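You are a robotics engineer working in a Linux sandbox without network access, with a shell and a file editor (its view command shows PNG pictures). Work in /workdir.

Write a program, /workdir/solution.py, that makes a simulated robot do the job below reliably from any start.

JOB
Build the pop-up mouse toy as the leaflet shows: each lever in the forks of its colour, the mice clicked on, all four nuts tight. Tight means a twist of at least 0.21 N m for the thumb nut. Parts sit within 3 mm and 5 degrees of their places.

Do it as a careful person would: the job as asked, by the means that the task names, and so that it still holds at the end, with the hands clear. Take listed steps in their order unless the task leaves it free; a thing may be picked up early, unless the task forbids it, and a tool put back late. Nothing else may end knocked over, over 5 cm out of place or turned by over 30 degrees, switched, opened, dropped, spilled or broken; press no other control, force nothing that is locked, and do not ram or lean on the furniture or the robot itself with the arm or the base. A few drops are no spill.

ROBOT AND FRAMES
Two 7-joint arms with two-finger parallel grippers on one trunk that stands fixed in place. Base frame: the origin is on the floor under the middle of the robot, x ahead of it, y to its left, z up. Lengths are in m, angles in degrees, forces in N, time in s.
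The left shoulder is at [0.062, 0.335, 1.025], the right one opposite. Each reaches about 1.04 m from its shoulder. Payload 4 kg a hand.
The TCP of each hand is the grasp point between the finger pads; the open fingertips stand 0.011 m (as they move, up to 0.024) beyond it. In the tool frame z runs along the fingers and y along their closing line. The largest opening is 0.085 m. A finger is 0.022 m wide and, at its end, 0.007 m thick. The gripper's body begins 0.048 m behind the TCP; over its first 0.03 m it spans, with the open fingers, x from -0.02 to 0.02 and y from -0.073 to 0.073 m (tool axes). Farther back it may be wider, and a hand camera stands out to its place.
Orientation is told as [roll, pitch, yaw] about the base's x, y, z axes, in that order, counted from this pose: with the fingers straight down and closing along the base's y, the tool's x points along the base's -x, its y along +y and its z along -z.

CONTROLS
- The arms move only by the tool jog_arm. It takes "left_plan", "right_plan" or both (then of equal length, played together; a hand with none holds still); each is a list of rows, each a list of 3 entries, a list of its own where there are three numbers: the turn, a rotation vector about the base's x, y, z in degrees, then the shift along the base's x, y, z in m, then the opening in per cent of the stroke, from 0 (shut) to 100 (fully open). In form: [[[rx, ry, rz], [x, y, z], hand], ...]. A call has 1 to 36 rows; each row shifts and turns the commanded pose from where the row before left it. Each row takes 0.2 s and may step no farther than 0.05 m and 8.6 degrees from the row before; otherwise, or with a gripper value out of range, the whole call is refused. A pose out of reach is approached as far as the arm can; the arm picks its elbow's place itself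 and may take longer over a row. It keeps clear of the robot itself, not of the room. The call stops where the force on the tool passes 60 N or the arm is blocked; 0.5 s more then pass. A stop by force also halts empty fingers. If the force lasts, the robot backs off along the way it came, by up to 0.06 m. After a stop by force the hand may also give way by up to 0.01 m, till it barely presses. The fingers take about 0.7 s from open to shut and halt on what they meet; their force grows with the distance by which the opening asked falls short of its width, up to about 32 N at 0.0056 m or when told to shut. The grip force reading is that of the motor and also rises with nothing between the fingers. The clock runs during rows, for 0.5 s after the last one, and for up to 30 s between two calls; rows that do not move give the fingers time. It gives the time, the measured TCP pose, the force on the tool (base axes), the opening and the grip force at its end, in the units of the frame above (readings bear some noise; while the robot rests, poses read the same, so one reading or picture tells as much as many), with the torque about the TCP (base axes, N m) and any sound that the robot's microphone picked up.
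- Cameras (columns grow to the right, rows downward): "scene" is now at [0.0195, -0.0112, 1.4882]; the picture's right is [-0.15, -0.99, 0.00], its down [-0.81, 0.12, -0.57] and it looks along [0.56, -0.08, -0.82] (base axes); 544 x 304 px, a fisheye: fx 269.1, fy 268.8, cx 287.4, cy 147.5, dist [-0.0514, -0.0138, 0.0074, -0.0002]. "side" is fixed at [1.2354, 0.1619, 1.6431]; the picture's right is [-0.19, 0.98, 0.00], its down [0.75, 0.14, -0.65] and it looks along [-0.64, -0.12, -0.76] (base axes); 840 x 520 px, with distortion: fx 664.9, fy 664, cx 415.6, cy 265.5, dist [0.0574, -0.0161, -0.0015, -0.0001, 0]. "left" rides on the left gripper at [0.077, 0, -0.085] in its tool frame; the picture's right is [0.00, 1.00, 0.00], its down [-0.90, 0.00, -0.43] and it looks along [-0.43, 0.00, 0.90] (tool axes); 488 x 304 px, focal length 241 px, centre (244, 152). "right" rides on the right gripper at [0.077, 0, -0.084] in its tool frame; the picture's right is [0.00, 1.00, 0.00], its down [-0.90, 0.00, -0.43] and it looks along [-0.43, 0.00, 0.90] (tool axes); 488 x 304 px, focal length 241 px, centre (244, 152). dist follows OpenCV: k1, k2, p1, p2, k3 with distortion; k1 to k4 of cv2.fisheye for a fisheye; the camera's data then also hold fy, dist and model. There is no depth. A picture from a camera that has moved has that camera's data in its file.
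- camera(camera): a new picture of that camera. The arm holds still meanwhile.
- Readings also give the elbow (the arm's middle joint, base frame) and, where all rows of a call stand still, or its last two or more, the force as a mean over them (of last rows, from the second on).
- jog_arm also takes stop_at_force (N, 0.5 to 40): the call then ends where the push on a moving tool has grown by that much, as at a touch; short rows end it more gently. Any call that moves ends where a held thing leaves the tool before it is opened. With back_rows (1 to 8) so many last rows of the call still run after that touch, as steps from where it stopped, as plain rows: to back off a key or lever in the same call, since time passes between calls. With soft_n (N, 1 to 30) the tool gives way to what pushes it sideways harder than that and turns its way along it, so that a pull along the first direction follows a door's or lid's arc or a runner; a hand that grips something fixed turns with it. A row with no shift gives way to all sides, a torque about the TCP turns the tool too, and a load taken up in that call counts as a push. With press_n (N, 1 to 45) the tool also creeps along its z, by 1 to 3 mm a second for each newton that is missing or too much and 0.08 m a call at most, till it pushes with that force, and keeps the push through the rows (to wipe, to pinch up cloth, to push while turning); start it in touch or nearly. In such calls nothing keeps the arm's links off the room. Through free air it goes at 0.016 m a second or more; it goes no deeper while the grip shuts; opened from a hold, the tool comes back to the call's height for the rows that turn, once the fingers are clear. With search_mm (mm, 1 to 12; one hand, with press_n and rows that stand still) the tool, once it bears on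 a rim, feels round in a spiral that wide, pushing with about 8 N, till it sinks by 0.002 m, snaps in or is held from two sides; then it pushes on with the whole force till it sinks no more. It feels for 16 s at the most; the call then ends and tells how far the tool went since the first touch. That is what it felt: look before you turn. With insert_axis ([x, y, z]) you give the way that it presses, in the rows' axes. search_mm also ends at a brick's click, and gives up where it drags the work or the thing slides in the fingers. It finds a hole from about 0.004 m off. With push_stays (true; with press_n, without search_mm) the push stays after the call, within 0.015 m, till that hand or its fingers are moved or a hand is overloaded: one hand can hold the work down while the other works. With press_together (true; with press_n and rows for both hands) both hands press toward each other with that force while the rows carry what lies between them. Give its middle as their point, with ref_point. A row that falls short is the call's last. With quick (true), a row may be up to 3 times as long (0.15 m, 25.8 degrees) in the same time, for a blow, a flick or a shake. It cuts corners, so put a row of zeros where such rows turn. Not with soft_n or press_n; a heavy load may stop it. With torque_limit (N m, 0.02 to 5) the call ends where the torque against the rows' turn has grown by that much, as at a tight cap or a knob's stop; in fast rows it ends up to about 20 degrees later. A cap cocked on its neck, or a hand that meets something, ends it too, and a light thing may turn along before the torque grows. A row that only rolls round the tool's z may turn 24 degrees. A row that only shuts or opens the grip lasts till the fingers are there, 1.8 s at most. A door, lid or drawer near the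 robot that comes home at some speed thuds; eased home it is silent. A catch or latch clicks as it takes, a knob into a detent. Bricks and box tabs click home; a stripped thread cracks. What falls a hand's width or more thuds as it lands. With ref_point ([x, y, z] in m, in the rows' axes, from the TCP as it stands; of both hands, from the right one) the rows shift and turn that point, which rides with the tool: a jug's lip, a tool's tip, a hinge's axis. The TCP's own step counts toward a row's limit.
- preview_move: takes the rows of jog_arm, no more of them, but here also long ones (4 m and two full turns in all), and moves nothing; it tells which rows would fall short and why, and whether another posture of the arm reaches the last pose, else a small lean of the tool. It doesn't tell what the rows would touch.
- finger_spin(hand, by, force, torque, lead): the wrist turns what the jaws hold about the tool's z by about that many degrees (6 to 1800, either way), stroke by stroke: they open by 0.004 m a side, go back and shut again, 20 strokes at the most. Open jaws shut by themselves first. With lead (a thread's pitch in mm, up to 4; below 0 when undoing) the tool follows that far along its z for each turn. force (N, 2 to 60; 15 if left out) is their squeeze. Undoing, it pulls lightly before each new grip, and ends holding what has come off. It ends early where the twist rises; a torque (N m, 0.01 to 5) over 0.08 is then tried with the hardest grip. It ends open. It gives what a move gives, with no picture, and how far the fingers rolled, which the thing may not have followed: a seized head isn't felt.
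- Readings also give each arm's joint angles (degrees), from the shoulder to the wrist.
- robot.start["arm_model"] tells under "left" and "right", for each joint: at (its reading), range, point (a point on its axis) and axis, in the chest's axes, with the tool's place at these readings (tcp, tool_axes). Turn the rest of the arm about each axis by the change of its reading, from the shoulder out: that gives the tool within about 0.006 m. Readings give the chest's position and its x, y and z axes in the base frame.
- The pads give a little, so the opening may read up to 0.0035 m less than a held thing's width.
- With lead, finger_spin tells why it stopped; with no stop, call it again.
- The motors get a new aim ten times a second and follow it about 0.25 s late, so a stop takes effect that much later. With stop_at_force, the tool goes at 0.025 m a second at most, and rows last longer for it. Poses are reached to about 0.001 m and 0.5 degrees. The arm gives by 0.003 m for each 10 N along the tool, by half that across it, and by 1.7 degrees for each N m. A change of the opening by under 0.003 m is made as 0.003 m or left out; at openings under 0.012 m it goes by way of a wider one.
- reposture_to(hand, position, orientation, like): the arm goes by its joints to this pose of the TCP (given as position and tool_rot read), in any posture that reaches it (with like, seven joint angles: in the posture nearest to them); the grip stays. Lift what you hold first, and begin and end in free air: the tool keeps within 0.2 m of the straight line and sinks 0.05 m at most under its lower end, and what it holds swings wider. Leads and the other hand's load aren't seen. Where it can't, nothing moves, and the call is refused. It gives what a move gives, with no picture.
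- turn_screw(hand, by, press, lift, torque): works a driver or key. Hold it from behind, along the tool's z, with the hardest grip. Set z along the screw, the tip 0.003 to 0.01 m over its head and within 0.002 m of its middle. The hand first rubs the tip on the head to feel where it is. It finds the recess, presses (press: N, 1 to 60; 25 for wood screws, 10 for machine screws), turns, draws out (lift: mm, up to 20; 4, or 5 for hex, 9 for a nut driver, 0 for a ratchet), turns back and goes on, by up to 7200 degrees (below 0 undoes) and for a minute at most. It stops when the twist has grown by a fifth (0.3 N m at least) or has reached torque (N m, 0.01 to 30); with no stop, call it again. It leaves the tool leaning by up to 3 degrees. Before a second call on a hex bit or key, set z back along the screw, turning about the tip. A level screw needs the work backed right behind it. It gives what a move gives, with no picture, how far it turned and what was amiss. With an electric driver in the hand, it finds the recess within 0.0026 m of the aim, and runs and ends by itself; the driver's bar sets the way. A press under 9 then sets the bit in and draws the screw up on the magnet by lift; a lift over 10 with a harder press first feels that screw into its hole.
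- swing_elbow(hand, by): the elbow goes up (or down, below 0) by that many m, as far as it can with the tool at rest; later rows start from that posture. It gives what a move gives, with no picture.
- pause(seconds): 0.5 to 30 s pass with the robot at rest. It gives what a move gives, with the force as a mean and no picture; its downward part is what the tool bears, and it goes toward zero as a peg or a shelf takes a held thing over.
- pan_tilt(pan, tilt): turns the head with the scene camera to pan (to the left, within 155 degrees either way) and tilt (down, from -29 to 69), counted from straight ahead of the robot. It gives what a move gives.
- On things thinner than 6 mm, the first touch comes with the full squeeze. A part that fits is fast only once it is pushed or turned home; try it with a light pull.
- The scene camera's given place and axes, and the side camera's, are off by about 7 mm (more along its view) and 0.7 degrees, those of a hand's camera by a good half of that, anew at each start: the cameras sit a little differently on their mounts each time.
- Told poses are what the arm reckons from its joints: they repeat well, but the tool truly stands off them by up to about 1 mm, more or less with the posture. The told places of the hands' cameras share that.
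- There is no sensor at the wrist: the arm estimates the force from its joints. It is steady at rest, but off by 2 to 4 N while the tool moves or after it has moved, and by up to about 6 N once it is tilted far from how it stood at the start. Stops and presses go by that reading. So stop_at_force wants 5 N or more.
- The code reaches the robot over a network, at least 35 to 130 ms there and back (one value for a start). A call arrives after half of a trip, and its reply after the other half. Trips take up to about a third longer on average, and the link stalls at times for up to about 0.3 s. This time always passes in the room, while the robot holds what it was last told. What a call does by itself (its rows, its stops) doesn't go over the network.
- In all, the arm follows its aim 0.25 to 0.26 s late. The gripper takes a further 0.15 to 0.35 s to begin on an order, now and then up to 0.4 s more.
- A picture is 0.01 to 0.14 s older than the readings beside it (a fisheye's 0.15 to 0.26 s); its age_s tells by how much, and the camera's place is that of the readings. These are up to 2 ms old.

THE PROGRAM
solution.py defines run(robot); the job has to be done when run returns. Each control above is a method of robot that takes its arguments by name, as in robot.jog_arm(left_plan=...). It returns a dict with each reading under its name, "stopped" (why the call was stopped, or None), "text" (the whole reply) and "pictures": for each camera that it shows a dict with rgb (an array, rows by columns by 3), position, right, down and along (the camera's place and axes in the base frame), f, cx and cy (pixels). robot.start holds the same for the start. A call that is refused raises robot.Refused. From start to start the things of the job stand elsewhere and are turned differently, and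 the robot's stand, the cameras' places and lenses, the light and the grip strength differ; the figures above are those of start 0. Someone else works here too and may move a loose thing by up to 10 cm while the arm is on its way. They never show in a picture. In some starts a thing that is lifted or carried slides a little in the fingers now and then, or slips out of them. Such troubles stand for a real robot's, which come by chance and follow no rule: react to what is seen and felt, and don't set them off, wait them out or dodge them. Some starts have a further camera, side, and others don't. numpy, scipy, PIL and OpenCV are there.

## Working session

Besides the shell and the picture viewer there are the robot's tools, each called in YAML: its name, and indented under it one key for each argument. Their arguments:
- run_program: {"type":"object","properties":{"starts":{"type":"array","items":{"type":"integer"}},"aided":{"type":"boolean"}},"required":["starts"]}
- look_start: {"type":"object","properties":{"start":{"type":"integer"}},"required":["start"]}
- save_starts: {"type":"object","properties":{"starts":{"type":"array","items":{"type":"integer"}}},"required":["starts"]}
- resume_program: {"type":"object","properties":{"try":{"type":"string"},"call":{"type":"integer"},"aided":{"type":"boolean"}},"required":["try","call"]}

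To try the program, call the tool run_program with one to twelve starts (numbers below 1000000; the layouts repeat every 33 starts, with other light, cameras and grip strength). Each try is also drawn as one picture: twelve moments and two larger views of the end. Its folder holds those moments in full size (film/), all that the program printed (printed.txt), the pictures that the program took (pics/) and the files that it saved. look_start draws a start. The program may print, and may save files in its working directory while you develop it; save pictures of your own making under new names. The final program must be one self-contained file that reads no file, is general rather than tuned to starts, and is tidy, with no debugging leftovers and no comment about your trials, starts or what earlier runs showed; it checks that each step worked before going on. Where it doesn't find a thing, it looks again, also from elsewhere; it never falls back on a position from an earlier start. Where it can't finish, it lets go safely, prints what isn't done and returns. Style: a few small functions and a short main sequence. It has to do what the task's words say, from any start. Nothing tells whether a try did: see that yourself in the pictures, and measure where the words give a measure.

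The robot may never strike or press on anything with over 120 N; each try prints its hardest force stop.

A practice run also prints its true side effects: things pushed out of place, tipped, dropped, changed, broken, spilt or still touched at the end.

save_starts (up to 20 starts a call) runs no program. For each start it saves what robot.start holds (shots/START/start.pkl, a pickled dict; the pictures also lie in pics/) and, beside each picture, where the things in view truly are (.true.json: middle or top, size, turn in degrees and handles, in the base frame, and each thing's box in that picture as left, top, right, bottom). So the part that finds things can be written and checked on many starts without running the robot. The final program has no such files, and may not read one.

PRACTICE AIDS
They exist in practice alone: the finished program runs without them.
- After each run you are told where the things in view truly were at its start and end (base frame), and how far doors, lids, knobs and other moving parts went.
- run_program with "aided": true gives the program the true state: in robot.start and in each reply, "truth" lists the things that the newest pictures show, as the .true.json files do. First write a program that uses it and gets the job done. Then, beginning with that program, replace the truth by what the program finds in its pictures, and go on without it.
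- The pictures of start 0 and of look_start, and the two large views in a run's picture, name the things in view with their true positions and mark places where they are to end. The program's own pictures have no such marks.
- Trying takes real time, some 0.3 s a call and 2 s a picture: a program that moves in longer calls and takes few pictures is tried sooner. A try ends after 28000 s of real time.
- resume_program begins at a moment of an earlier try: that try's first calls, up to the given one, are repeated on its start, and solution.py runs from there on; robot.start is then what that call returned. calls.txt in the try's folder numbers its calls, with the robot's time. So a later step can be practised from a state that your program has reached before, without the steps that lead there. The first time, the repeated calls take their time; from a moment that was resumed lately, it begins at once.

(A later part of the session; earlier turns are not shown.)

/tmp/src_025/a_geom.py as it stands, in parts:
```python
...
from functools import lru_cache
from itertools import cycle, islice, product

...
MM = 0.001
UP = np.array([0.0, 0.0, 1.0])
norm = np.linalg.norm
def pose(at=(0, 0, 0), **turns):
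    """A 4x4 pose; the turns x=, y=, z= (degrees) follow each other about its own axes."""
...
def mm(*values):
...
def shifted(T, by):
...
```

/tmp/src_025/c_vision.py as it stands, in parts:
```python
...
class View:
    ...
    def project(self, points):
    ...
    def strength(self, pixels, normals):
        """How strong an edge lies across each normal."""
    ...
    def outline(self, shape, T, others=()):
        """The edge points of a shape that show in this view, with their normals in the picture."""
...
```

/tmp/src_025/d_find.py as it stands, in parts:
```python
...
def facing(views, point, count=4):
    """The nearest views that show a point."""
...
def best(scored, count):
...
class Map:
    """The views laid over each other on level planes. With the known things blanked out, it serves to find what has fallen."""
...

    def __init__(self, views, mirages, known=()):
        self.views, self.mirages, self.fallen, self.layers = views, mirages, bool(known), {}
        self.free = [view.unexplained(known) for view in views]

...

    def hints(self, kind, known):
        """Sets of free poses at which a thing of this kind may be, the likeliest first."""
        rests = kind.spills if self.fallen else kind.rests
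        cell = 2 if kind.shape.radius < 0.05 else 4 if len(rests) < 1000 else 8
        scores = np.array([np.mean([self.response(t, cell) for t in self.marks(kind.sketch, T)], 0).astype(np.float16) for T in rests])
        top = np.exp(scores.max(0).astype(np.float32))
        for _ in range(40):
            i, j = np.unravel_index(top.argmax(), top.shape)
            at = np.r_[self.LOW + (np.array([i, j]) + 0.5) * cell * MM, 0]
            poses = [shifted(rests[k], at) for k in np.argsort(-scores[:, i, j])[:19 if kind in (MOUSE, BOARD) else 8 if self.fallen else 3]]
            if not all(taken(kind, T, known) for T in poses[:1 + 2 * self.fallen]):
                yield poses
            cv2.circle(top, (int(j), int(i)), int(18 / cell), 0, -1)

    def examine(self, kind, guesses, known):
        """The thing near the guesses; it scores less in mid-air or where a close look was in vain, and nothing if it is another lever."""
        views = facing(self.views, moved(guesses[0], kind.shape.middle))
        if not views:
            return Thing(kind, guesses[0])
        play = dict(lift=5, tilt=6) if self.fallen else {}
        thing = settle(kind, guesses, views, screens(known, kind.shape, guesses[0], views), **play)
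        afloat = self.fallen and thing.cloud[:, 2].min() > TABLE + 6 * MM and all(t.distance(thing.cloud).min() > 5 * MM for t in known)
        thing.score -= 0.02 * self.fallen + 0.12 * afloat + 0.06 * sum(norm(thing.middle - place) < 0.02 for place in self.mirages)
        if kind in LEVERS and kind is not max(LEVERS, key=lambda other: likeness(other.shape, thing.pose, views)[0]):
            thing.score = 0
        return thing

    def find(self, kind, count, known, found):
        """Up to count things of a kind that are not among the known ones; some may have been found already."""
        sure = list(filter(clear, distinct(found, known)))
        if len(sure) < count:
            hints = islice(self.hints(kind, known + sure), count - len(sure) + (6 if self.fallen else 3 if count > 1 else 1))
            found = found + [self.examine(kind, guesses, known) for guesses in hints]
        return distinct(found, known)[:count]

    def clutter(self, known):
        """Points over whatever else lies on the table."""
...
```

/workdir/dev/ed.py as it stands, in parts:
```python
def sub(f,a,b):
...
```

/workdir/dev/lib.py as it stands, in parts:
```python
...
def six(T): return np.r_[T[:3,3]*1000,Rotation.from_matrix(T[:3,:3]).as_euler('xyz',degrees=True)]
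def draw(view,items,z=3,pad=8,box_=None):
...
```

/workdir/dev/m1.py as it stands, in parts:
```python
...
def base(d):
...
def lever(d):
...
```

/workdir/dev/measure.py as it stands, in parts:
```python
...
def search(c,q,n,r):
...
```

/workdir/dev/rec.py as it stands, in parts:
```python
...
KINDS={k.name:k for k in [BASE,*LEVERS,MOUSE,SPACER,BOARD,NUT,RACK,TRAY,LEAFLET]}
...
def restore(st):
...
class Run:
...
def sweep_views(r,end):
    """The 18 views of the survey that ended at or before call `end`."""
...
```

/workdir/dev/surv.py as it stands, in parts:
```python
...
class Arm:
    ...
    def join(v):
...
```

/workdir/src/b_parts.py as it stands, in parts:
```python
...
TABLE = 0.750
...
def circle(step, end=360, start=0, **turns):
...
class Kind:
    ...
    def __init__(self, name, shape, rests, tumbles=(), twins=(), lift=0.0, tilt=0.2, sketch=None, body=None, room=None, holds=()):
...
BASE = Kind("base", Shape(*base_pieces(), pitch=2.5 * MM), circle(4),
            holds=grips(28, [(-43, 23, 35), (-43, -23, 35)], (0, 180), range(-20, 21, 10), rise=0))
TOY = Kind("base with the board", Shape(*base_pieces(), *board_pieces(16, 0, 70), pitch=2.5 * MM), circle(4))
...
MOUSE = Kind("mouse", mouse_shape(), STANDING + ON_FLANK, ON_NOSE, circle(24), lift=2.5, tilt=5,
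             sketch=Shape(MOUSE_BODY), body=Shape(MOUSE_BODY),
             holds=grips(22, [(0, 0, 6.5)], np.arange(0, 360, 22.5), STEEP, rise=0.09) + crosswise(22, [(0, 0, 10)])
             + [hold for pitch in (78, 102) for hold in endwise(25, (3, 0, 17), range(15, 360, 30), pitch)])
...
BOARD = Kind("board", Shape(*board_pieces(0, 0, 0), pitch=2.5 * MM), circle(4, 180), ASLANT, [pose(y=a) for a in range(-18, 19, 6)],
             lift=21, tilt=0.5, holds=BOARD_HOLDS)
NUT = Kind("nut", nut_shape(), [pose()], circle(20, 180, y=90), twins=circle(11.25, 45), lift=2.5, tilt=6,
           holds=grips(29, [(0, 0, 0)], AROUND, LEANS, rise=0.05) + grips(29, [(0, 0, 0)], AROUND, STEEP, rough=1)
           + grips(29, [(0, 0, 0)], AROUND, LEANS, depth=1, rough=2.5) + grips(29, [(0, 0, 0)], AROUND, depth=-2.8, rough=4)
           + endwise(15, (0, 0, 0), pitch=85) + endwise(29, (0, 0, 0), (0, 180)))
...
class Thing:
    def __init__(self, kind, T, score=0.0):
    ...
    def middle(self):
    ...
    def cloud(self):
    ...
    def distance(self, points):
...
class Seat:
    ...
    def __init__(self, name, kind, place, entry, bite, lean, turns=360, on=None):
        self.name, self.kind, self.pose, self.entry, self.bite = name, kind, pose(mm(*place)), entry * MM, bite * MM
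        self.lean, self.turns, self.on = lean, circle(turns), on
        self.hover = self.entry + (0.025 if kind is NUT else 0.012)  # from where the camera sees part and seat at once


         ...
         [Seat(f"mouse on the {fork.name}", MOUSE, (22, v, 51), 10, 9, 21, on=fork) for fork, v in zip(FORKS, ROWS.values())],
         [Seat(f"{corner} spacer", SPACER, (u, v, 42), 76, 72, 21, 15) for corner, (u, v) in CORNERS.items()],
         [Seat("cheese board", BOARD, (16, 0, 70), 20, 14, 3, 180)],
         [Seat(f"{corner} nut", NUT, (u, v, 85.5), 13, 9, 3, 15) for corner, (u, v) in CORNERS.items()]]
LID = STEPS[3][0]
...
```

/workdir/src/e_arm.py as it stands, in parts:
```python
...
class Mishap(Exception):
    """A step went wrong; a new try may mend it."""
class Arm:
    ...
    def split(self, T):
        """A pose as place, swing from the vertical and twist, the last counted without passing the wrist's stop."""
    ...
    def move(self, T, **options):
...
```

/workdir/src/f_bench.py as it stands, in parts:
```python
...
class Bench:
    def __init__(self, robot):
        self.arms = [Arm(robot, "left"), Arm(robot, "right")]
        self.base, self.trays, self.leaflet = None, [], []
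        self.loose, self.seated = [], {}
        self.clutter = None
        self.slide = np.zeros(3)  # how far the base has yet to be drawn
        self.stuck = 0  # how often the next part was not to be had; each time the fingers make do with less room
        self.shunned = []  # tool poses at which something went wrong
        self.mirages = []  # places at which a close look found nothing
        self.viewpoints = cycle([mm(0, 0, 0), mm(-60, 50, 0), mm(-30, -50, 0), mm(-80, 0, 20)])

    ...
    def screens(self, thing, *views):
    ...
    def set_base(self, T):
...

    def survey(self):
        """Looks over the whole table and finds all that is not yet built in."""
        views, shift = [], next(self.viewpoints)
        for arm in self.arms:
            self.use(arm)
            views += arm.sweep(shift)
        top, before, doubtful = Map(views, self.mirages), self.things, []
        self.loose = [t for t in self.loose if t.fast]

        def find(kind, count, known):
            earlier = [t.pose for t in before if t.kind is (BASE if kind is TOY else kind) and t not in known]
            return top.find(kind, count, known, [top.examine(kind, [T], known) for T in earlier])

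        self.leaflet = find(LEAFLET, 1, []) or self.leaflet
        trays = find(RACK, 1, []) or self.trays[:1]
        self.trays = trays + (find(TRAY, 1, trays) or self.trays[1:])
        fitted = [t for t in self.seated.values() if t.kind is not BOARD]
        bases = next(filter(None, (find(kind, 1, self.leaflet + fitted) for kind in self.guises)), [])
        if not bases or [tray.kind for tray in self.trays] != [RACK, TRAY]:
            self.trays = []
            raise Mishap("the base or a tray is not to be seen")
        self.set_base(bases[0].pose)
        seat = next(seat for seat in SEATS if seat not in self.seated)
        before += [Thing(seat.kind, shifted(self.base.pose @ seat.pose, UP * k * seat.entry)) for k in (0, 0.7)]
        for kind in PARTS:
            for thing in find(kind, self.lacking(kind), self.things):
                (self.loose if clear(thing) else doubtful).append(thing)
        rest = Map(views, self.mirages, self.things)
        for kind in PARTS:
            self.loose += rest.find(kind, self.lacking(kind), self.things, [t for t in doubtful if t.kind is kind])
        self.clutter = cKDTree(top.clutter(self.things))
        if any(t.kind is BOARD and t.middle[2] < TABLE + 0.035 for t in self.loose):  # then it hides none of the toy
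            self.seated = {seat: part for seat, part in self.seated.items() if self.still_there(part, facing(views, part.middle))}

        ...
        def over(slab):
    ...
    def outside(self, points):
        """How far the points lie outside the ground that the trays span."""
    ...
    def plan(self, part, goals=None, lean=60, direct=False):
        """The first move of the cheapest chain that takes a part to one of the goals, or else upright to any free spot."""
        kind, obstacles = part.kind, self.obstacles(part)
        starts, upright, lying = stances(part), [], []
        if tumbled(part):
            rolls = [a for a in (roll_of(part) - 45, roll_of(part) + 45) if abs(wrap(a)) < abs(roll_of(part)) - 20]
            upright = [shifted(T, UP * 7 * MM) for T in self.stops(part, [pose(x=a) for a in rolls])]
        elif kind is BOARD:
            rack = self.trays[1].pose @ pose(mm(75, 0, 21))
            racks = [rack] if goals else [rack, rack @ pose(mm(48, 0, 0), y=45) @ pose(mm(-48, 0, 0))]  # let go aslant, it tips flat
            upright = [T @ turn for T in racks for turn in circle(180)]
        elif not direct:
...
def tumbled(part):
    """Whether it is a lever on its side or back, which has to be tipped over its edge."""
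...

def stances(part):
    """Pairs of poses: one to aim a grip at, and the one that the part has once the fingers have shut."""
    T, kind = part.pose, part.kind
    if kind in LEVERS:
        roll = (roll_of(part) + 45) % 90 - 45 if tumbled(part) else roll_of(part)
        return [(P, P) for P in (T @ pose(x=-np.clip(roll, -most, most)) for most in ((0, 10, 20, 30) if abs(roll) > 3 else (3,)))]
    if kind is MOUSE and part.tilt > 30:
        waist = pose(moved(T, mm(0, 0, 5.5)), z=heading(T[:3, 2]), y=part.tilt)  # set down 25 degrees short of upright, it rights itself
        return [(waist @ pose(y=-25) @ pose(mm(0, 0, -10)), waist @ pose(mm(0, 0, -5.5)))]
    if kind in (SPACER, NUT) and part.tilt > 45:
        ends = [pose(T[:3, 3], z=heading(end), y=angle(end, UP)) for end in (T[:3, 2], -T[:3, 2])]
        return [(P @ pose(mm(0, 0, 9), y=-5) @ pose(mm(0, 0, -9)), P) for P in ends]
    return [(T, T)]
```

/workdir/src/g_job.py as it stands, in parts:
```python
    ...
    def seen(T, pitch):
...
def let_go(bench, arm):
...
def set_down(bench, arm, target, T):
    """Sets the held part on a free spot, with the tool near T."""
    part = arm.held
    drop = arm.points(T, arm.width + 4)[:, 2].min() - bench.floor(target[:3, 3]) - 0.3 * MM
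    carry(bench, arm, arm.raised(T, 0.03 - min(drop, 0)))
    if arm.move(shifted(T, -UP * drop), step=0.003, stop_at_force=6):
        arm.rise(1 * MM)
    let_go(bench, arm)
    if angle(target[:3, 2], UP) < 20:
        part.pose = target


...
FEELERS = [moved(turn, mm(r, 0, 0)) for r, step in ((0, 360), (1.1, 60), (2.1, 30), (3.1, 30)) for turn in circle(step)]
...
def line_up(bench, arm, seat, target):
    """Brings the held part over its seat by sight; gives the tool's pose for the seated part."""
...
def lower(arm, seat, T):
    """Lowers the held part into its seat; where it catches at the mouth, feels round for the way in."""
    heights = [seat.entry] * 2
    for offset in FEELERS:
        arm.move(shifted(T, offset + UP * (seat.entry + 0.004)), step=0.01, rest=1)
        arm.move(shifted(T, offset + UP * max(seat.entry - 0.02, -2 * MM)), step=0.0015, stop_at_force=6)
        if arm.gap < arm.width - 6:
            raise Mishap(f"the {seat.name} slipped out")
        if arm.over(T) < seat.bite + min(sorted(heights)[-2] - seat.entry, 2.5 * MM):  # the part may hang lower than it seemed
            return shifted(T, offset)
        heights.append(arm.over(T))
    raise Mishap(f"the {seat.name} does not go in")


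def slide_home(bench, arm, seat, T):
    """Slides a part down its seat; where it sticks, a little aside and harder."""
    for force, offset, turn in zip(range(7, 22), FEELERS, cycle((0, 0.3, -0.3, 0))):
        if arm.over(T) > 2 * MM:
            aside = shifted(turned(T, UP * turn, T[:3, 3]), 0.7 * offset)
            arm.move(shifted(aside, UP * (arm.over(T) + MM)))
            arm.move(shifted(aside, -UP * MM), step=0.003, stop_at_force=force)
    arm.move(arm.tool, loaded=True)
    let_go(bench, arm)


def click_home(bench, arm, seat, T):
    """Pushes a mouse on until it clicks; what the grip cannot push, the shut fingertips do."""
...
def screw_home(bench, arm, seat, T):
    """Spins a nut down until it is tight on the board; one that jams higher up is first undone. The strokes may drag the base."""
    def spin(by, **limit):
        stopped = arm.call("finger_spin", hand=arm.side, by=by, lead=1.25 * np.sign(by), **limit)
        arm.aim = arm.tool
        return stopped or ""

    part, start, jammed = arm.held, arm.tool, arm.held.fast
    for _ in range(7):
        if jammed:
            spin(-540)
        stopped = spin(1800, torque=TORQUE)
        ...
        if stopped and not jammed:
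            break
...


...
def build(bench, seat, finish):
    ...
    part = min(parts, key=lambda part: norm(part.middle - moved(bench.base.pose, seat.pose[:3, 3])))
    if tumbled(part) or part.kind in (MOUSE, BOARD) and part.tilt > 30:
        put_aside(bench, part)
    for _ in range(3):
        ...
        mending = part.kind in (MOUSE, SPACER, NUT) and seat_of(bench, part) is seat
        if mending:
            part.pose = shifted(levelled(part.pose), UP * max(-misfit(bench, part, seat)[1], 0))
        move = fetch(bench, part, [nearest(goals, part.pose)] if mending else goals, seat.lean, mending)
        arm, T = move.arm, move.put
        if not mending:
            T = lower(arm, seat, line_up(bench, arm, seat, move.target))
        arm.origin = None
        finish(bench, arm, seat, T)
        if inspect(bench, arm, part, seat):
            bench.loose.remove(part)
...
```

```bash
cd /workdir/dev && export OMP_NUM_THREADS=1 OPENBLAS_NUM_THREADS=1; nproc; cat lib.py; sed -n 60,100p rec.py; cat > n1.py <<'E'
# n1.py RUN CALL kind x y z : all candidates of the search for fallen things
from rec import *
import lib
cv2.setNumThreads(1)
r=Run(sys.argv[1]); kind=KINDS[sys.argv[3]]; p=mm(*map(float,sys.argv[4:7]))
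for call in map(int,sys.argv[2].split(',')):
    b=restore(r.states[call][0]); V=sweep_views(r,call)
    far=[t for t in b.loose if t.kind is kind and (t.middle[1]<-0.6 or norm(t.middle-p)<.02)]
    b.loose=[t for t in b.loose if t not in far]
    M=Map(V,[],b.things); out=[]
    for k,g in enumerate(islice(M.hints(kind,b.things),12)):
        t=M.examine(kind,g,b.things); out.append(f"{(t.middle*1000).round().astype(int)} {t.score:.2f}"+('*' if norm(t.middle-p)<.012 else ''))
    print(call,'; '.join(out),flush=True)
E
python n1.py 026_start178 627,728,776,824 nut 619 -153 834 & python n1.py 026_start178 868,916,964,1008 nut 619 -153 834; wait; python crop.py 026_start178 728 619 -153 834
```

```text
1
import sys,pickle,glob,time,json,os
sys.path.insert(0,'/workdir/dev')
for _f in sorted(glob.glob('/workdir/src/[a-z]_*.py')): exec(compile(open(_f).read(),_f,'exec'))
np.set_printoptions(suppress=True,linewidth=200,precision=2)
from tab import truth
from ortho import stack
SURV=[100,101,104,107,110,119,122,123,125,128,129,131]
def toolof(c): T=np.eye(4); T[:3,:3]=c['tR']; T[:3,3]=c['tp']; return T
def survey_views(s):
    S,st=pickle.load(open(f'/workdir/runs/008_start{s}/shots.pkl','rb')); V=[]; F={}
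    for a in('left','right'):
        P=[c for c in S if c['arm']==a]; F[a]=calibrate(P,[toolof(c) for c in P])
        for c in P: v=View(c,camera_frame(c)@F[a][0],F[a][1],toolof(c),85); v.arm=a; V.append(v)
    return V,F
def six(T): return np.r_[T[:3,3]*1000,Rotation.from_matrix(T[:3,:3]).as_euler('xyz',degrees=True)]
def draw(view,items,z=3,pad=8,box_=None):
    qs=[];cs=[]
    for shape,T in items:
        P,n=view.outline(shape,T); q=view.project(P); way,w=view.nearest_edges(q,n,1.5); qs.append(q); cs.append((abs(way)<.8)&(w>.3))
    q=np.vstack(qs); ok=np.concatenate(cs)
    if not len(q): return np.zeros((10,10,3),np.uint8)
    lo=np.maximum(q.min(0)-pad,0).astype(int); hi=(q.max(0)+pad).astype(int)
    if box_: lo,hi=np.array(box_[:2]),np.array(box_[2:])
    I=cv2.resize(view.rgb[lo[1]:hi[1],lo[0]:hi[0],::-1].astype(np.uint8),None,fx=z,fy=z,interpolation=cv2.INTER_CUBIC)
    for p,o in zip((q-lo+.5)*z,ok): cv2.circle(I,(int(p[0]),int(p[1])),1 if z>2 else 0,(0,255,0) if o else (255,0,255),-1)
    return I
def tname(kind): return {'base':'toy base','mouse':'mouse head','spacer':'wooden spacer','board':'cheese board','nut':'thumb nut'}.get(kind.name,kind.name.replace('lever','paddle lever') if kind in LEVERS else None)
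def tmatch(kind,p,tr):
    c=[t for t in tr if t['name']==tname(kind)]
    if not c: return None,9
    t=min(c,key=lambda t:norm(np.array(t['centre'])[:2]-p[:2])); return t,norm(np.array(t['centre'])[:2]-p[:2])
def tilt(T): return angle(T[:3,2],UP)
    T={}
    for c in [c for c in sorted(r.pics) if c<=call][-18:]:
        for t in r.truth(c): T[t['name'],tuple(t['centre'])]=t
    return list(T.values())
def report(b,tr):
    o=[]
    for th in b.loose:
        t,d=tmatch(th.kind,th.middle,tr)
        o.append(f"{th.kind.name[:3]} {th.score:.2f}"+('?' if not t else (f" !{d*1000:.0f}mm" if d>.004 else '')+(f" !z{(th.middle[2]-t['centre'][2])*1000:.0f}" if abs(th.middle[2]-t['centre'][2])>.004 else '')+(f" !t{th.tilt:.0f}/{t['tilt']}" if abs(th.tilt-t['tilt'])>6 else f" t{th.tilt:.0f}"*int(th.tilt>10))))
    return '; '.join(o)
if __name__=='__main__': main()
627 [ 508 -627  796] 0.44; [ 535 -633  781] 0.48; [ 736 -638  762] 0.50; [ 523 -628  794] 0.48; [ 539 -637  772] 0.48; [ 696 -639  760] 0.57; [ 716 -616  819] 0.52; [ 479 -602  856] 0.47; [ 645 -638  766] 0.61; [ 674 -623  803] 0.53; [ 543 -624  802] 0.47; [ 659 -609  839] 0.52
868 [ 507 -632  785] 0.42; [ 854 -241  805] 0.32; [ 736 -638  761] 0.51; [ 531 -636  777] 0.45; [ 523 -620  813] 0.42; [ 694 -626  794] 0.52; [ 539 -639  767] 0.55; [ 644 -640  762] 0.61; [ 532 -624  802] 0.44; [ 593 -640  765] 0.50; [ 715 -614  824] 0.56; [ 652 -623  804] 0.51
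728 [ 943 -595  764] 0.36; [ 729 -634  770] 0.64; [ 895 -576  770] 0.44; [ 707 -612  823] 0.56; [ 846 -218  802] 0.35; [ 857 -243  832] 0.36; [ 504 -644  765] 0.51; [ 889 -576  772] 0.31; [ 521 -629  783] 0.52; [ 895 -576  770] 0.43; [ 533 -628  785] 0.52; [ 520 -614  819] 0.53
916 [ 945 -592  761] 0.34; [ 859 -235  831] 0.26; [ 729 -635  770] 0.65; [ 846 -216  805] 0.35; [ 889 -575  771] 0.43; [ 708 -613  820] 0.53; [ 502 -645  763] 0.48; [ 572 -631  785] 0.47; [ 894 -576  770] 0.46; [ 538 -634  771] 0.60; [ 506 -611  828] 0.52; [ 896 -577  766] 0.44
776 [ 857 -241  824] 0.34; [ 733 -635  765] 0.59; [ 501 -625  794] 0.29; [ 692 -598  833] 0.48; [508 490 785] 0.24; [ 842 -212  807] 0.32; [ 647 -583  857] 0.49; [ 507 -611  816] 0.29; [ 680 -633  773] 0.48; [599 492 770] 0.22; [ 639 -608  819] 0.47; [ 622 -623  792] 0.43
964 [ 730 -637  761] 0.59; [ 501 -645  762] 0.42; [508 492 774] 0.24; [ 513 -616  806] 0.42; [508 493 765] 0.28; [599 492 770] 0.21; [ 645 -589  850] 0.47; [ 696 -606  817] 0.51; [ 895 -574  772] 0.42; [ 544 -635  771] 0.56; [ 644 -627  784] 0.51; [ 678 -631  774] 0.50
824 [ 732 -639  761] 0.51; [ 859 -239  828] 0.42; [ 856 -237  831] 0.38; [ 508 -641  770] 0.48; [ 898 -580  764] 0.37; [ 614 -156  826] 0.47*; [ 906 -582  762] 0.35; [ 518 -625  829] 0.40; [ 550 -155  784] 0.32; [620  83 761] 0.36; [ 678 -641  761] 0.53; [ 639 -642  761] 0.52
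1008 [ 505 -642  763] 0.48; [ 716 -640  762] 0.53; [ 897 -580  762] 0.37; [ 548 -155  782] 0.32; [ 621 -153  832] 0.55*; [ 897 -580  764] 0.38; [ 524 -622  831] 0.40; [615  82 754] 0.36; [ 638 -641  761] 0.53; [ 686 -640  764] 0.53; [ 576 -642  767] 0.51; [ 848 -590  770] 0.51
```

View /tmp/o.png

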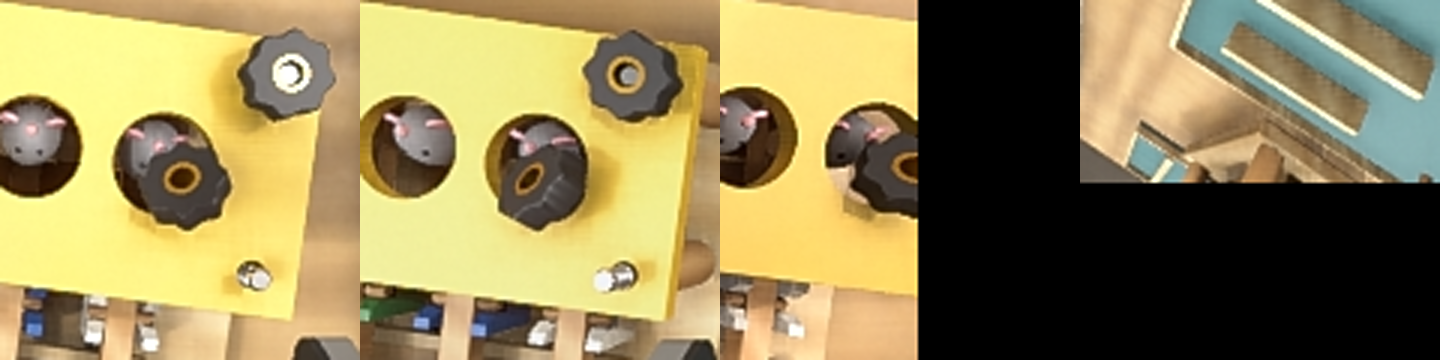

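```bash
cd /workdir/dev && cat > sl.py <<'E'
# slides in the fingers and what came of them
import sys,re,glob,numpy as np
for d in sorted(sum((glob.glob('/workdir/runs/'+p) for p in sys.argv[1:]),[])):
    try: L=open(d+'/log.txt').read().split('\n')
    except: continue
    ev=None; g0=g=None; step=''
    for l in L:
        m=re.search(r' g([\d.]+) q',l)
        if m: g=float(m[1]); call=l.split()[0]
        if l.startswith('== '): step=l[3:].split(' (')[0]
        if l.startswith('- line_up'): g0=g; ev=[]; big=False; n=0
        if l.startswith('see_held') and ev is not None:
            a,b=[np.array(x.split(),float) for x in re.search(r'd\[([^]]*)\]\[([^]]*)\]',l).groups()]
            sc=re.search(r'score (\S+)',l)[1]
            ev.append(f"s{np.linalg.norm(a):.1f}(z{a[2]:.1f}) t{np.linalg.norm(b[:2]):.1f} {sc} dg{g-g0:.1f}"); big|=np.linalg.norm(a)>2.5 or np.linalg.norm(b[:2])>3 or g<g0-1
        if ev and l.startswith('over'): n+=1
        if ev and (l.startswith('inspect') or l.startswith('!!')):
            if big: print(d.split('/')[-1],call,step,'|',' ; '.join(ev),'| probes',n,'|',l[:60])
            ev=None
E
python sl.py '01[7-9]*' '02*'
```

```text
017_start132 #83 red lever | s0.5(z0.1) t0.2 0.67 dg0.0 ; s11.9(z-11.9) t5.8 0.68 dg0.0 | probes 1 | inspect red lever True
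017_start132 #573 rear right spacer | s5.5(z-5.3) t0.1 0.73 dg0.0 | probes 2 | inspect rear right spacer True
017_start134 #60 red lever | s2.7(z2.7) t5.2 0.68 dg0.0 ; s1.9(z-1.8) t2.5 0.69 dg0.0 | probes 1 | inspect red lever True
017_start134 #811 front left spacer | s5.2(z-5.2) t1.5 0.76 dg0.0 | probes 5 | inspect front left spacer True
017_start137 #122 white lever | s1.0(z-0.0) t0.1 0.63 dg0.0 ; s12.7(z-12.7) t6.5 0.61 dg0.0 | probes 1 | inspect white lever True
017_start137 #795 front left nut | s1.1(z-0.4) t7.1 0.51 dg0.0 | probes 1 | inspect front left nut False
018_start138 #160 red lever | s1.6(z-1.3) t4.4 0.67 dg0.0 ; s0.2(z0.2) t0.1 0.63 dg0.0 | probes 1 | inspect red lever True
018_start138 #468 rear left spacer | s6.8(z-6.8) t4.2 0.62 dg-0.4 | probes 7 | inspect rear left spacer True
018_start138 #548 rear right spacer | s2.7(z-2.4) t0.9 0.68 dg0.0 | probes 2 | inspect rear right spacer True
019_start152 #569 front left spacer | s4.9(z-4.7) t0.6 0.71 dg0.0 | probes 5 | inspect front left spacer True
019_start161 #111 green lever | s3.7(z-3.7) t0.2 0.82 dg0.0 ; s0.5(z0.4) t0.0 0.81 dg0.0 | probes 1 | inspect green lever True
021_start141 #116 red lever | s6.4(z-6.3) t5.3 0.71 dg0.0 ; s0.3(z0.2) t0.0 0.70 dg0.0 | probes 1 | inspect red lever True
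021_start141 #133 green lever | s3.6(z-3.6) t4.2 0.73 dg0.0 ; s0.4(z0.1) t0.1 0.76 dg0.0 | probes 1 | inspect green lever True
021_start143 #112 blue lever | s5.7(z-5.7) t0.5 0.64 dg0.0 ; s0.6(z0.3) t0.0 0.64 dg0.0 | probes 1 | inspect blue lever True
023_start145 #241 green lever | s3.4(z3.2) t4.6 0.59 dg0.0 ; s0.4(z0.1) t0.1 0.64 dg0.0 | probes 15 | inspect green lever True
023_start146 #131 green lever | s3.5(z-3.4) t2.3 0.77 dg0.0 ; s0.4(z-0.4) t0.0 0.79 dg0.0 | probes 1 | inspect green lever True
023_start147 #116 blue lever | s4.8(z-4.7) t2.1 0.66 dg0.0 ; s0.4(z0.2) t0.1 0.62 dg0.0 | probes 1 | inspect blue lever True
023_start148 #542 blue lever | s6.5(z-6.3) t0.9 0.69 dg0.0 ; s0.5(z-0.5) t0.2 0.70 dg0.0 | probes 1 | inspect blue lever True
023_start148 #648 white lever | s2.5(z2.4) t5.6 0.66 dg0.0 ; s0.6(z0.5) t0.0 0.68 dg0.0 | probes 2 | inspect white lever True
023_start148 #1194 rear left spacer | s3.2(z-2.8) t0.5 0.63 dg-1.2 | probes 7 | inspect rear left spacer True
023_start148 #1417 front right nut | s5.7(z-5.3) t2.1 0.71 dg0.0 | probes 1 | inspect front right nut True
025_start151 #77 green lever | s2.8(z-2.7) t0.9 0.80 dg0.0 ; s0.5(z-0.1) t0.2 0.78 dg0.0 | probes 1 | inspect green lever True
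025_start151 #94 blue lever | s3.3(z-3.3) t4.7 0.72 dg0.0 ; s0.1(z-0.1) t0.0 0.73 dg0.0 | probes 1 | inspect blue lever True
025_start153 #107 blue lever | s3.3(z-3.2) t4.0 0.76 dg0.0 ; s0.2(z-0.1) t0.1 0.78 dg0.0 | probes 1 | inspect blue lever True
025_start158 #117 blue lever | s3.8(z-3.6) t2.1 0.78 dg0.0 ; s0.4(z-0.3) t0.3 0.78 dg0.0 | probes 1 | inspect blue lever True
026_start160 #179 blue lever | s2.9(z2.5) t2.9 0.67 dg0.0 ; s0.8(z0.8) t0.0 0.66 dg0.0 | probes 15 | inspect blue lever True
026_start163 #136 white lever | s1.8(z1.0) t6.6 0.64 dg0.0 ; s0.6(z0.5) t0.1 0.64 dg0.0 | probes 1 | inspect white lever True
026_start164 #551 front left spacer | s1.3(z0.5) t8.6 0.64 dg-1.2 | probes 20 | inspect front left spacer True
026_start178 #150 white lever | s3.5(z3.5) t5.5 0.65 dg0.0 ; s7.6(z-7.3) t1.0 0.68 dg0.0 | probes 2 | inspect white lever False
```

```bash
cd /workdir/dev && export OMP_NUM_THREADS=1 OPENBLAS_NUM_THREADS=1; cp -r ../src /tmp/src_026; cat > n2.py <<'E'
from rec import *
cv2.setNumThreads(1)
r=Run('026_start164'); c0=max(r.states); b=restore(r.states[c0][0])
for call in (738,782,826):
    V=sweep_views(r,call); top=Map(V,[])
    fitted=list(b.seated.values())
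    for kind in (BASE,TOY):
        t=top.examine(kind,[b.base.pose],b.leaflet+fitted); print(call,kind.name,t.score,six(t.pose))
    seat=LID; f=[top.examine(BOARD,[shifted(b.base.pose@seat.pose,UP*k*seat.entry)],b.leaflet+fitted) for k in (0,.7)]
    print([(round(t.score,2),six(t.pose)) for t in f])
    rest=Map(V,[],b.leaflet+b.trays); t0=time.time(); g=rest.find(BOARD,1,b.leaflet+b.trays+[b.base]+fitted,[]); print([(round(t.score,2),six(t.pose)) for t in g],time.time()-t0)
    t=top.examine(BASE,[b.base.pose],b.leaflet+fitted+g); print(t.score,six(t.pose))
E
python n2.py; python crop.py 026_start164 738 665 71 830 140
```

```text
738 base 0.3837690842060648 [658.45  80.75 751.42  -0.55   0.12 -17.24]
738 base with the board 0.44433421245750937 [658.54  80.91 752.84  -0.3   -0.58 -17.22]
[(np.float64(0.74), array([672.79,  73.58, 839.47,  -0.63,   1.39, -17.34])), (np.float64(0.76), array([672.77,  72.99, 841.24,   0.15,   2.54, -17.63]))]
[(np.float64(0.82), array([672.28,  73.53, 840.41,   0.87,  -2.23, 162.41]))] 65.80798983573914
0.5246965753815919 [658.35  80.82 751.15  -0.23   0.59 -17.3 ]
782 base 0.35866546502386276 [656.41  80.56 751.6   -0.41   0.44 -17.74]
782 base with the board 0.4628408985692753 [656.71  80.3  752.94  -0.75  -0.55 -17.69]
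[(np.float64(0.84), array([672.26,  73.49, 842.11,  -0.85,   1.3 , -17.72])), (np.float64(0.84), array([672.13,  73.52, 842.07,  -1.04,   2.44, -17.66]))]
[(np.float64(0.82), array([672.08,  73.52, 842.07,   1.01,  -2.46, 162.3 ]))] 71.57400584220886
0.482894331118454 [656.59  80.47 752.16  -0.59  -0.06 -17.75]
826 base 0.3462419823272552 [658.45  80.24 752.38  -0.29   0.11 -17.31]
826 base with the board 0.4212326485850607 [658.59  80.82 756.83  -0.71   0.6  -17.48]
[(np.float64(0.77), array([672.81,  73.29, 841.94,  -0.69,   3.81, -17.45])), (np.float64(0.79), array([672.21,  73.49, 842.33,  -0.51,   5.3 , -17.83]))]
[(np.float64(0.77), array([672.33,  73.44, 842.26,   0.56,  -4.77, 162.21]))] 60.879515647888184
0.4877474128925215 [658.33  80.31 751.96  -0.27   0.55 -17.29]
```

View /tmp/o.png

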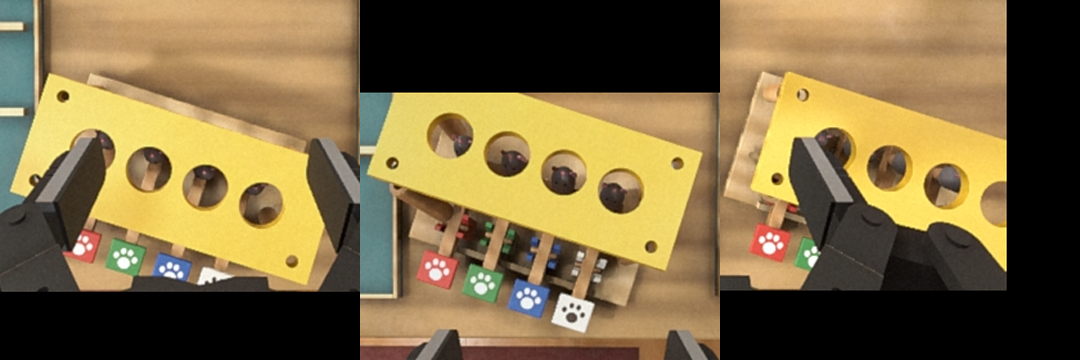

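```bash
cd /workdir/dev && export OMP_NUM_THREADS=1 OPENBLAS_NUM_THREADS=1; cat > n3.py <<'E'
from rec import *
r=Run(sys.argv[1]); call=int(sys.argv[2]); V=sweep_views(r,call); cl=r.states[call][1]; ims=[]
for v in facing(V,mm(640,-600,760),3):
    I=v.rgb[...,::-1].astype(np.uint8).copy()
    for p in v.project(cl-[0,0,.018]): cv2.circle(I,(int(p[0]),int(p[1])),0,(0,255,0),-1)
    ims.append(I)
cv2.imwrite('/tmp/o.png',np.hstack(ims))
E
python n3.py 026_start178 728
```

```text
(no output)
```

View /tmp/o.png

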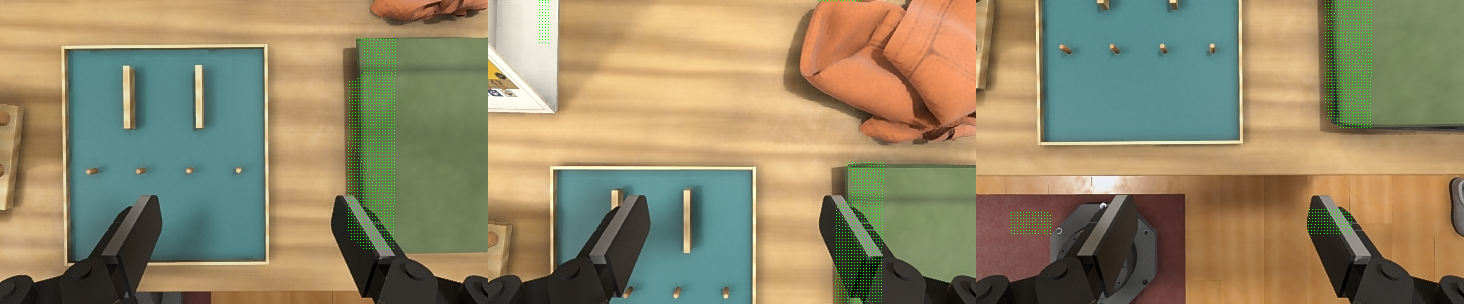

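```bash
cd /workdir/dev && export OMP_NUM_THREADS=1 OPENBLAS_NUM_THREADS=1; cat > n4.py <<'E'
from rec import *
for d in sorted(glob.glob('/workdir/runs/02*')):
    r=Run(os.path.basename(d)); seen=set(); o=[]
    for c,(st,cl) in sorted(r.states.items()):
        if len(cl) in seen: continue
        seen.add(len(cl)); b=restore(st); k=b.outside(cl)<0.02; o.append(f"{k.sum()}/{len(cl)}"+(str((cl[k].mean(0)[:2]*1000).round()) if k.any() else ''))
    print(os.path.basename(d),' '.join(o))
E
python n4.py
```

```text
020_start161 0/7495 0/6886 0/8306 0/7577 0/8823
021_start141 0/9887 0/11521 0/10441 0/12089
021_start142 0/5844 0/7507
021_start143 0/6977 0/8217 0/7653 0/8680 0/7041 0/8172 0/7808 0/8740 0/6978
021_start144 0/7385 0/9340
021_start154 0/9077 0/11327
021_start155 0/7600
022_start143 0/7653 0/6883
023_start145 0/7272 0/7140 0/6905 0/7589 0/7157 0/7095 0/6993 0/7600 0/7293 0/7116 0/6764 0/7545 0/7200 0/7029 0/6891 0/7522
023_start146 0/7825 0/9003 0/8550 0/9386 0/7498 0/8999 0/8496 0/9385 0/7457
023_start147 0/9315 0/11530 0/10288 0/11127 0/9407 0/11473 0/10263 0/11200 0/9441 0/11601 0/10429 0/11141 0/9379 0/11602
023_start148 0/7392 0/8970 0/7811 0/8241 0/7281 0/9130 0/7797 0/8230 0/7419 0/9114 0/8156 0/8219 0/7441 0/8972 0/8078 0/8205 0/7273
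024_start146 0/8550 0/7705
025_start149 0/6575 0/8491
025_start150 0/6589 0/7323 0/6913 0/7780 0/6531 0/7382 0/7044 0/7753 0/6453 0/7268 0/7078
025_start151 0/6659
025_start153 0/8006 0/9931 0/8117 0/10335
025_start157 0/8095 0/9305 0/8962
025_start158 0/7518 0/8512
026_start159 0/7653
026_start160 0/8152 0/9999
026_start163 0/9414 0/11853
026_start164 0/8866 0/11632
026_start178 0/6029 0/7321 0/6932 0/7555 0/6034 0/7249 0/6907 0/7613 0/6103 0/7200 0/6822
026_start179 0/8212 0/9185 0/8577 0/9627
```

```bash
cd /workdir/dev && export OMP_NUM_THREADS=1 OPENBLAS_NUM_THREADS=1; cat ed.py; cat > /tmp/e1.py <<'E'
import sys; sys.path.insert(0,'/workdir/dev')
from ed import sub
D='src/d_find.py'; F='src/f_bench.py'; G='src/g_job.py'; B='src/b_parts.py'
sub(D,'''    def __init__(self, views, mirages, known=()):
        self.views, self.mirages, self.fallen, self.layers = views, mirages, bool(known), {}
''','''    def __init__(self, views, suspicion, known=()):
        self.views, self.suspicion, self.fallen, self.layers = views, suspicion, bool(known), {}
''')
sub(D,'''    def hints(self, kind, known):
        """Sets of free poses at which a thing of this kind may be, the likeliest first."""
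''','''    def doubt(self, thing, known, slack):
        """What speaks against a find: its place, or that it hangs in mid-air by more than the slack."""
        afloat = self.fallen and thing.cloud[:, 2].min() > TABLE + slack and all(t.distance(thing.cloud[::4]).min() > slack for t in known)
        return self.suspicion(thing) + 0.02 * self.fallen + 0.12 * afloat

    def hints(self, kind, known):
        """Sets of free poses at which a thing of this kind may be, each with its merit."""
''')
sub(D,'''                yield poses
''','''                yield top[i, j] * (1 - 3 * min(self.doubt(Thing(kind, T), known, 0.015) for T in poses[:3])), poses
''')
sub(D,'''        """The thing near the guesses; it scores less in mid-air or where a close look was in vain, and nothing if it is another lever."""''',
'''        """The thing near the guesses; a lever scores nothing if one of another colour fits better."""''')
sub(D,'''        afloat = self.fallen and thing.cloud[:, 2].min() > TABLE + 6 * MM and all(t.distance(thing.cloud).min() > 5 * MM for t in known)
        thing.score -= 0.02 * self.fallen + 0.12 * afloat + 0.06 * sum(norm(thing.middle - place) < 0.02 for place in self.mirages)
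''','''        thing.score -= self.doubt(thing, known, 6 * MM)
''')
sub(D,'''            hints = islice(self.hints(kind, known + sure), count''','''            hints = best(self.hints(kind, known + sure), count''')
sub('src/a_geom.py','cycle, islice, product','cycle, product')
sub(F,'''        self.clutter = None
''','''        self.clutter = cKDTree(np.zeros((1, 3)))
''')
sub(F,'''    def survey(self):''','''    def suspicion(self, thing):
        """What speaks against a find at this place: other things lie there, or a close look was in vain."""
        cluttered = thing.shape.radius < 0.1 and self.clutter.query(np.r_[thing.middle[:2], TABLE + 0.03])[0] < 0.015
        return 0.1 * cluttered + 0.06 * sum(norm(thing.middle - place) < 0.02 for place in self.mirages)

    def survey(self):''')
sub(F,'Map(views, self.mirages), ','Map(views, self.suspicion), ')
sub(F,'Map(views, self.mirages, self.things)','Map(views, self.suspicion, self.things)')
sub(F,'''        bases = next(filter(None, (find(kind, 1, self.leaflet + fitted) for kind in self.guises)), [])
        if not bases or [tray''','''        base, = next(filter(None, (find(kind, 1, self.leaflet + fitted) for kind in self.guises)), [self.base])  # a fallen board may hide it
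        if not base or [tray''')
sub(F,'self.set_base(bases[0].pose)','self.set_base(base.pose)')
sub(F,'''t.kind is BOARD and t.middle[2] < TABLE + 0.035 for t in self.loose''','''t.kind is BOARD and not upset(t) for t in self.loose''')
sub(F,'''        kind, obstacles = part.kind, self.obstacles(part)
''','''        if goals and upset(part):
            return self.plan(part)._replace(final=False)
        kind, obstacles = part.kind, self.obstacles(part)
''')
sub(F,'''def stances(part):''','''def upset(part):
    """Whether a part has to be laid out properly before it can be fitted."""
    return tumbled(part) or part.kind in (MOUSE, BOARD) and part.tilt > 30 or part.kind is BOARD and part.middle[2] > TABLE + 0.04


def stances(part):''')
sub(G,'''    if tumbled(part) or part.kind in (MOUSE, BOARD) and part.tilt > 30:
''','''    if upset(part):
''')
sub(B,'''[pose()], circle(20, 180, y=90), twins''','''[pose()], circle(20, 180, y=90) + circle(45, y=40), twins''')
sub(B,'(u, v, 42), 76, 72, 21','(u, v, 42), 76, 68, 21')
sub(B,'(u, v, 85.5), 13, 9, 3','(u, v, 85.5), 12, 7.9, 3')
sub(B,'(0.025 if kind is NUT','(0.026 if kind is NUT')
sub(G,'''    heights = [seat.entry] * 2
    for offset in FEELERS:
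        arm.move(shifted(T, offset + UP * (seat.entry + 0.004)), step=0.01, rest=1)
        arm.move(shifted(T, offset + UP * max(seat.entry - 0.02, -2 * MM)), step=0.0015, stop_at_force=6)
        if arm.gap < arm.width - 6:
            raise Mishap(f"the {seat.name} slipped out")
        if arm.over(T) < seat.bite + min(sorted(heights)[-2] - seat.entry, 2.5 * MM):  # the part may hang lower than it seemed
            return shifted(T, offset)
        heights.append(arm.over(T))
''','''    def deep(k):
        """The heights felt at the mouth show how much lower the part hangs than it seemed."""
        return heights[k] < seat.bite + min(sorted([seat.entry] * 2 + list(heights.values()))[-2] - seat.entry, 2.5 * MM)

    heights = {}
    for _ in FEELERS:
        k = next(filter(deep, heights), len(heights))
        above = shifted(T, FEELERS[k] + UP * (seat.entry + 4.5 * MM))
        arm.move(above, step=0.01, rest=1)
        if norm((arm.tool - above)[:3, 3]) > 3 * MM:
            raise Mishap(f"the arm cannot hold the {seat.name} over its seat")
        arm.move(shifted(T, FEELERS[k] + UP * max(seat.entry - 0.02, -2 * MM)), step=0.0015, stop_at_force=6)
        if arm.gap < arm.width - 6:
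            raise Mishap(f"the {seat.name} slipped out")
        heights[k] = arm.over(T)
        if deep(k):
            return shifted(T, FEELERS[k])
''')
sub(G,'''    arm.move(arm.tool, loaded=True)
    let_go(bench, arm)
''','''    arm.move(arm.tool, loaded=True)
    if arm.over(T) > 6.5 * MM:
        raise Mishap(f"the {seat.name} does not go home")
    let_go(bench, arm)
''')
sub(G,'''        if not mending:
            T = lower(arm, seat, line_up(bench, arm, seat, move.target))
        arm.origin = None
        finish(bench, arm, seat, T)
''','''        if mending:
            arm.origin = None
        else:
            bench.shunned.append(T)
            T = lower(arm, seat, line_up(bench, arm, seat, move.target))
            bench.shunned.pop()
        finish(bench, arm, seat, T)
''')
sub(G,'''    part = arm.held
    arm.move(shifted(T, UP * arm.over(T)), step=0.002, rest=1)''','''    part, arm.origin = arm.held, None
    arm.move(shifted(T, UP * arm.over(T)), step=0.002, rest=1)''')
sub(G,'''    part, start, jammed = arm.held, arm.tool, arm.held.fast
''','''    part, start, jammed, arm.origin = arm.held, arm.tool, arm.held.fast, None
''')
E
python /tmp/e1.py; grep -n 'Map(' *.py | head -20
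sed -i 's/M=Map(V,\[\],b.things); out=\[\]/b.clutter=cKDTree(r.states[call][1]); M=Map(V,b.suspicion,b.things); out=[]; t0=time.time()/; s/islice(M.hints(kind,b.things),12)/best(M.hints(kind,b.things),7)/; s/print(call,/print(call,round(time.time()-t0),/' n1.py; python n1.py 026_start178 627,728,776,824,868,916,964,1008 nut 619 -153 834
```

```text
def sub(f,a,b):
    f='/workdir/'+f; s=open(f).read(); assert s.count(a)==1,(f,a,s.count(a)); open(f,'w').write(s.replace(a,b))
b1.py:9:    t0=time.process_time(); m=Map(V,[],b.things); H=list(islice(m.hints(BOARD,b.things),3)); print(time.process_time()-t0)
n1.py:10:    M=Map(V,[],b.things); out=[]
n2.py:5:    V=sweep_views(r,call); top=Map(V,[])
n2.py:11:    rest=Map(V,[],b.leaflet+b.trays); t0=time.time(); g=rest.find(BOARD,1,b.leaflet+b.trays+[b.base]+fitted,[]); print([(round(t.score,2),six(t.pose)) for t in g],time.time()-t0)
q4.py:3:    V,F=survey_views(s); tr=truth(s%33); M=Map(V,(.34,-.7),(1.02,.7)); print('==',s)
q6.py:4:    V,F=survey_views(s); tr=truth(s%33); M=Map(V[:],(.34,-.7),(1.02,.7)); row=[]; o=[]
s1.py:8:        b=restore(r.states[call][0]); V=sweep_views(r,call); m=Map(V,[]); o=[]
syn1.py:9:    kind,T,V,b=load(i); t0=time.process_time(); top=Map(V,[],b.things)
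syn2.py:7:    kind,T,V,b=load(i); top=Map(V,[],b.things); H=pickle.load(open(f'/tmp/syn/h{i}.pkl','rb'))
syn4.py:12:        top=Map(V,[],b.things)
627 13 [ 699 -634  774] 0.48; [ 725 -614  825] 0.44; [ 882 -576  770] 0.41; [586  60 766] 0.34; [ 568 -628  795] 0.35; [650  67 755] 0.36; [ 619 -156  838] 0.42*
728 11 [ 934 -586  773] 0.29; [ 720 -623  792] 0.27; [ 888 -577  770] 0.42; [ 846 -218  802] 0.35; [ 853 -234  815] 0.33; [ 883 -566  785] 0.35; [ 909 -573  781] 0.29
776 11 [ 857 -236  825] 0.34; [ 733 -635  765] 0.59; [506 488 776] 0.28; [599 492 770] 0.22; [ 859 -590  768] 0.63; [ 733 -617  797] 0.57; [ 674 -627  787] 0.17
824 13 [ 866 -241  811] 0.33; [ 859 -235  828] 0.38; [ 887 -578  773] 0.31; [ 622 -163  822] 0.41; [ 894 -584  766] 0.43; [ 550 -155  784] 0.32; [619  83 759] 0.35
868 11 [ 842 -235  812] 0.33; [ 523 -646  758] 0.31; [ 536 -646  767] 0.56; [ 522 -626  799] 0.28; [ 881 -576  771] 0.44; [645  66 756] 0.35; [ 575 -627  793] 0.23
916 10 [ 931 -585  774] 0.30; [ 862 -235  822] 0.28; [ 846 -216  805] 0.35; [ 887 -574  777] 0.36; [ 718 -623  790] 0.15; [ 888 -580  771] 0.47; [ 537 -642  761] 0.30
964 11 [ 726 -641  767] 0.58; [506 488 775] 0.29; [510 492 766] 0.30; [599 492 769] 0.22; [ 886 -578  770] 0.52; [ 528 -621  797] 0.49; [ 859 -591  768] 0.66
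1008 13 [ 884 -577  775] 0.32; [ 548 -155  782] 0.32; [ 624 -163  822] 0.44; [ 893 -579  772] 0.30; [ 520 -623  819] 0.22; [615  82 754] 0.36; [ 850 -601  763] 0.59
```

```bash
cd /workdir/dev && export OMP_NUM_THREADS=1 OPENBLAS_NUM_THREADS=1; cat > n5.py <<'E'
from rec import *
cv2.setNumThreads(1)
r=Run('026_start178'); ims=[]
for call,p in ((776,(733,-635,765)),(776,(859,-590,768)),(868,(536,-646,767)),(964,(726,-641,767)),(1008,(619,-153,834)),(728,(619,-153,834)),(776,(619,-153,834))):
    b=restore(r.states[call][0]); V=sweep_views(r,call); p=mm(*p); b.loose=[t for t in b.loose if not(t.middle[1]<-0.6 or norm(t.middle-p)<.02)]
    M=Map(V,lambda t:0,b.things)
    G=[pose(p,z=a,y=90) for a in range(0,180,20)] if p[2]<.8 else [pose(p,z=-5.7,y=28.6,x=-27)]
    t=M.examine(NUT,G,b.things); vs=facing(V,p); oth=screens(b.things,NUT.shape,t.pose,vs); o=[]
    for v in vs:
        P,n=v.outline(NUT.shape,t.pose,oth); g=v.strength(v.project(P),n); o.append(f'{len(P)}:{(g/(g+7)).mean():.2f}')
    print(call,six(t.pose),round(t.score,2),o)
    ims.append(np.hstack([cv2.resize(draw(v,[(NUT.shape,t.pose)],z=5,pad=15),(200,200)) for v in vs]+[np.zeros((200,200,3),np.uint8)]*(4-len(vs))))
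ims.append(ims[0]*0)
cv2.imwrite('/tmp/o.png',np.hstack([np.vstack(ims[:4]),np.vstack(ims[4:])]))
E
python n5.py
```

```text
776 [ 725.83 -633.06  767.76  118.55   12.05 -173.9 ] 0.61 ['253:0.45', '247:0.51']
776 [ 851.55 -591.96  768.08  123.85   60.   -112.07] 0.49 ['266:0.23']
868 [ 531.96 -631.97  786.12  175.24   68.42  -95.45] 0.44 ['232:0.63', '243:0.27']
964 [ 721.39 -630.34  776.69  117.01   43.83 -151.81] 0.43 ['268:0.31', '248:0.34']
1008 [ 616.87 -154.19  832.55  -25.68   29.55   -6.33] 0.61 ['264:0.55', '236:0.69', '254:0.54', '233:0.32']
728 [ 617.24 -154.46  832.94    4.22   38.73   46.12] 0.62 ['266:0.61', '250:0.52', '100:0.30']
776 [ 616.83 -154.4   833.25    6.29   39.04   47.24] 0.65 ['248:0.54', '249:0.56']
```

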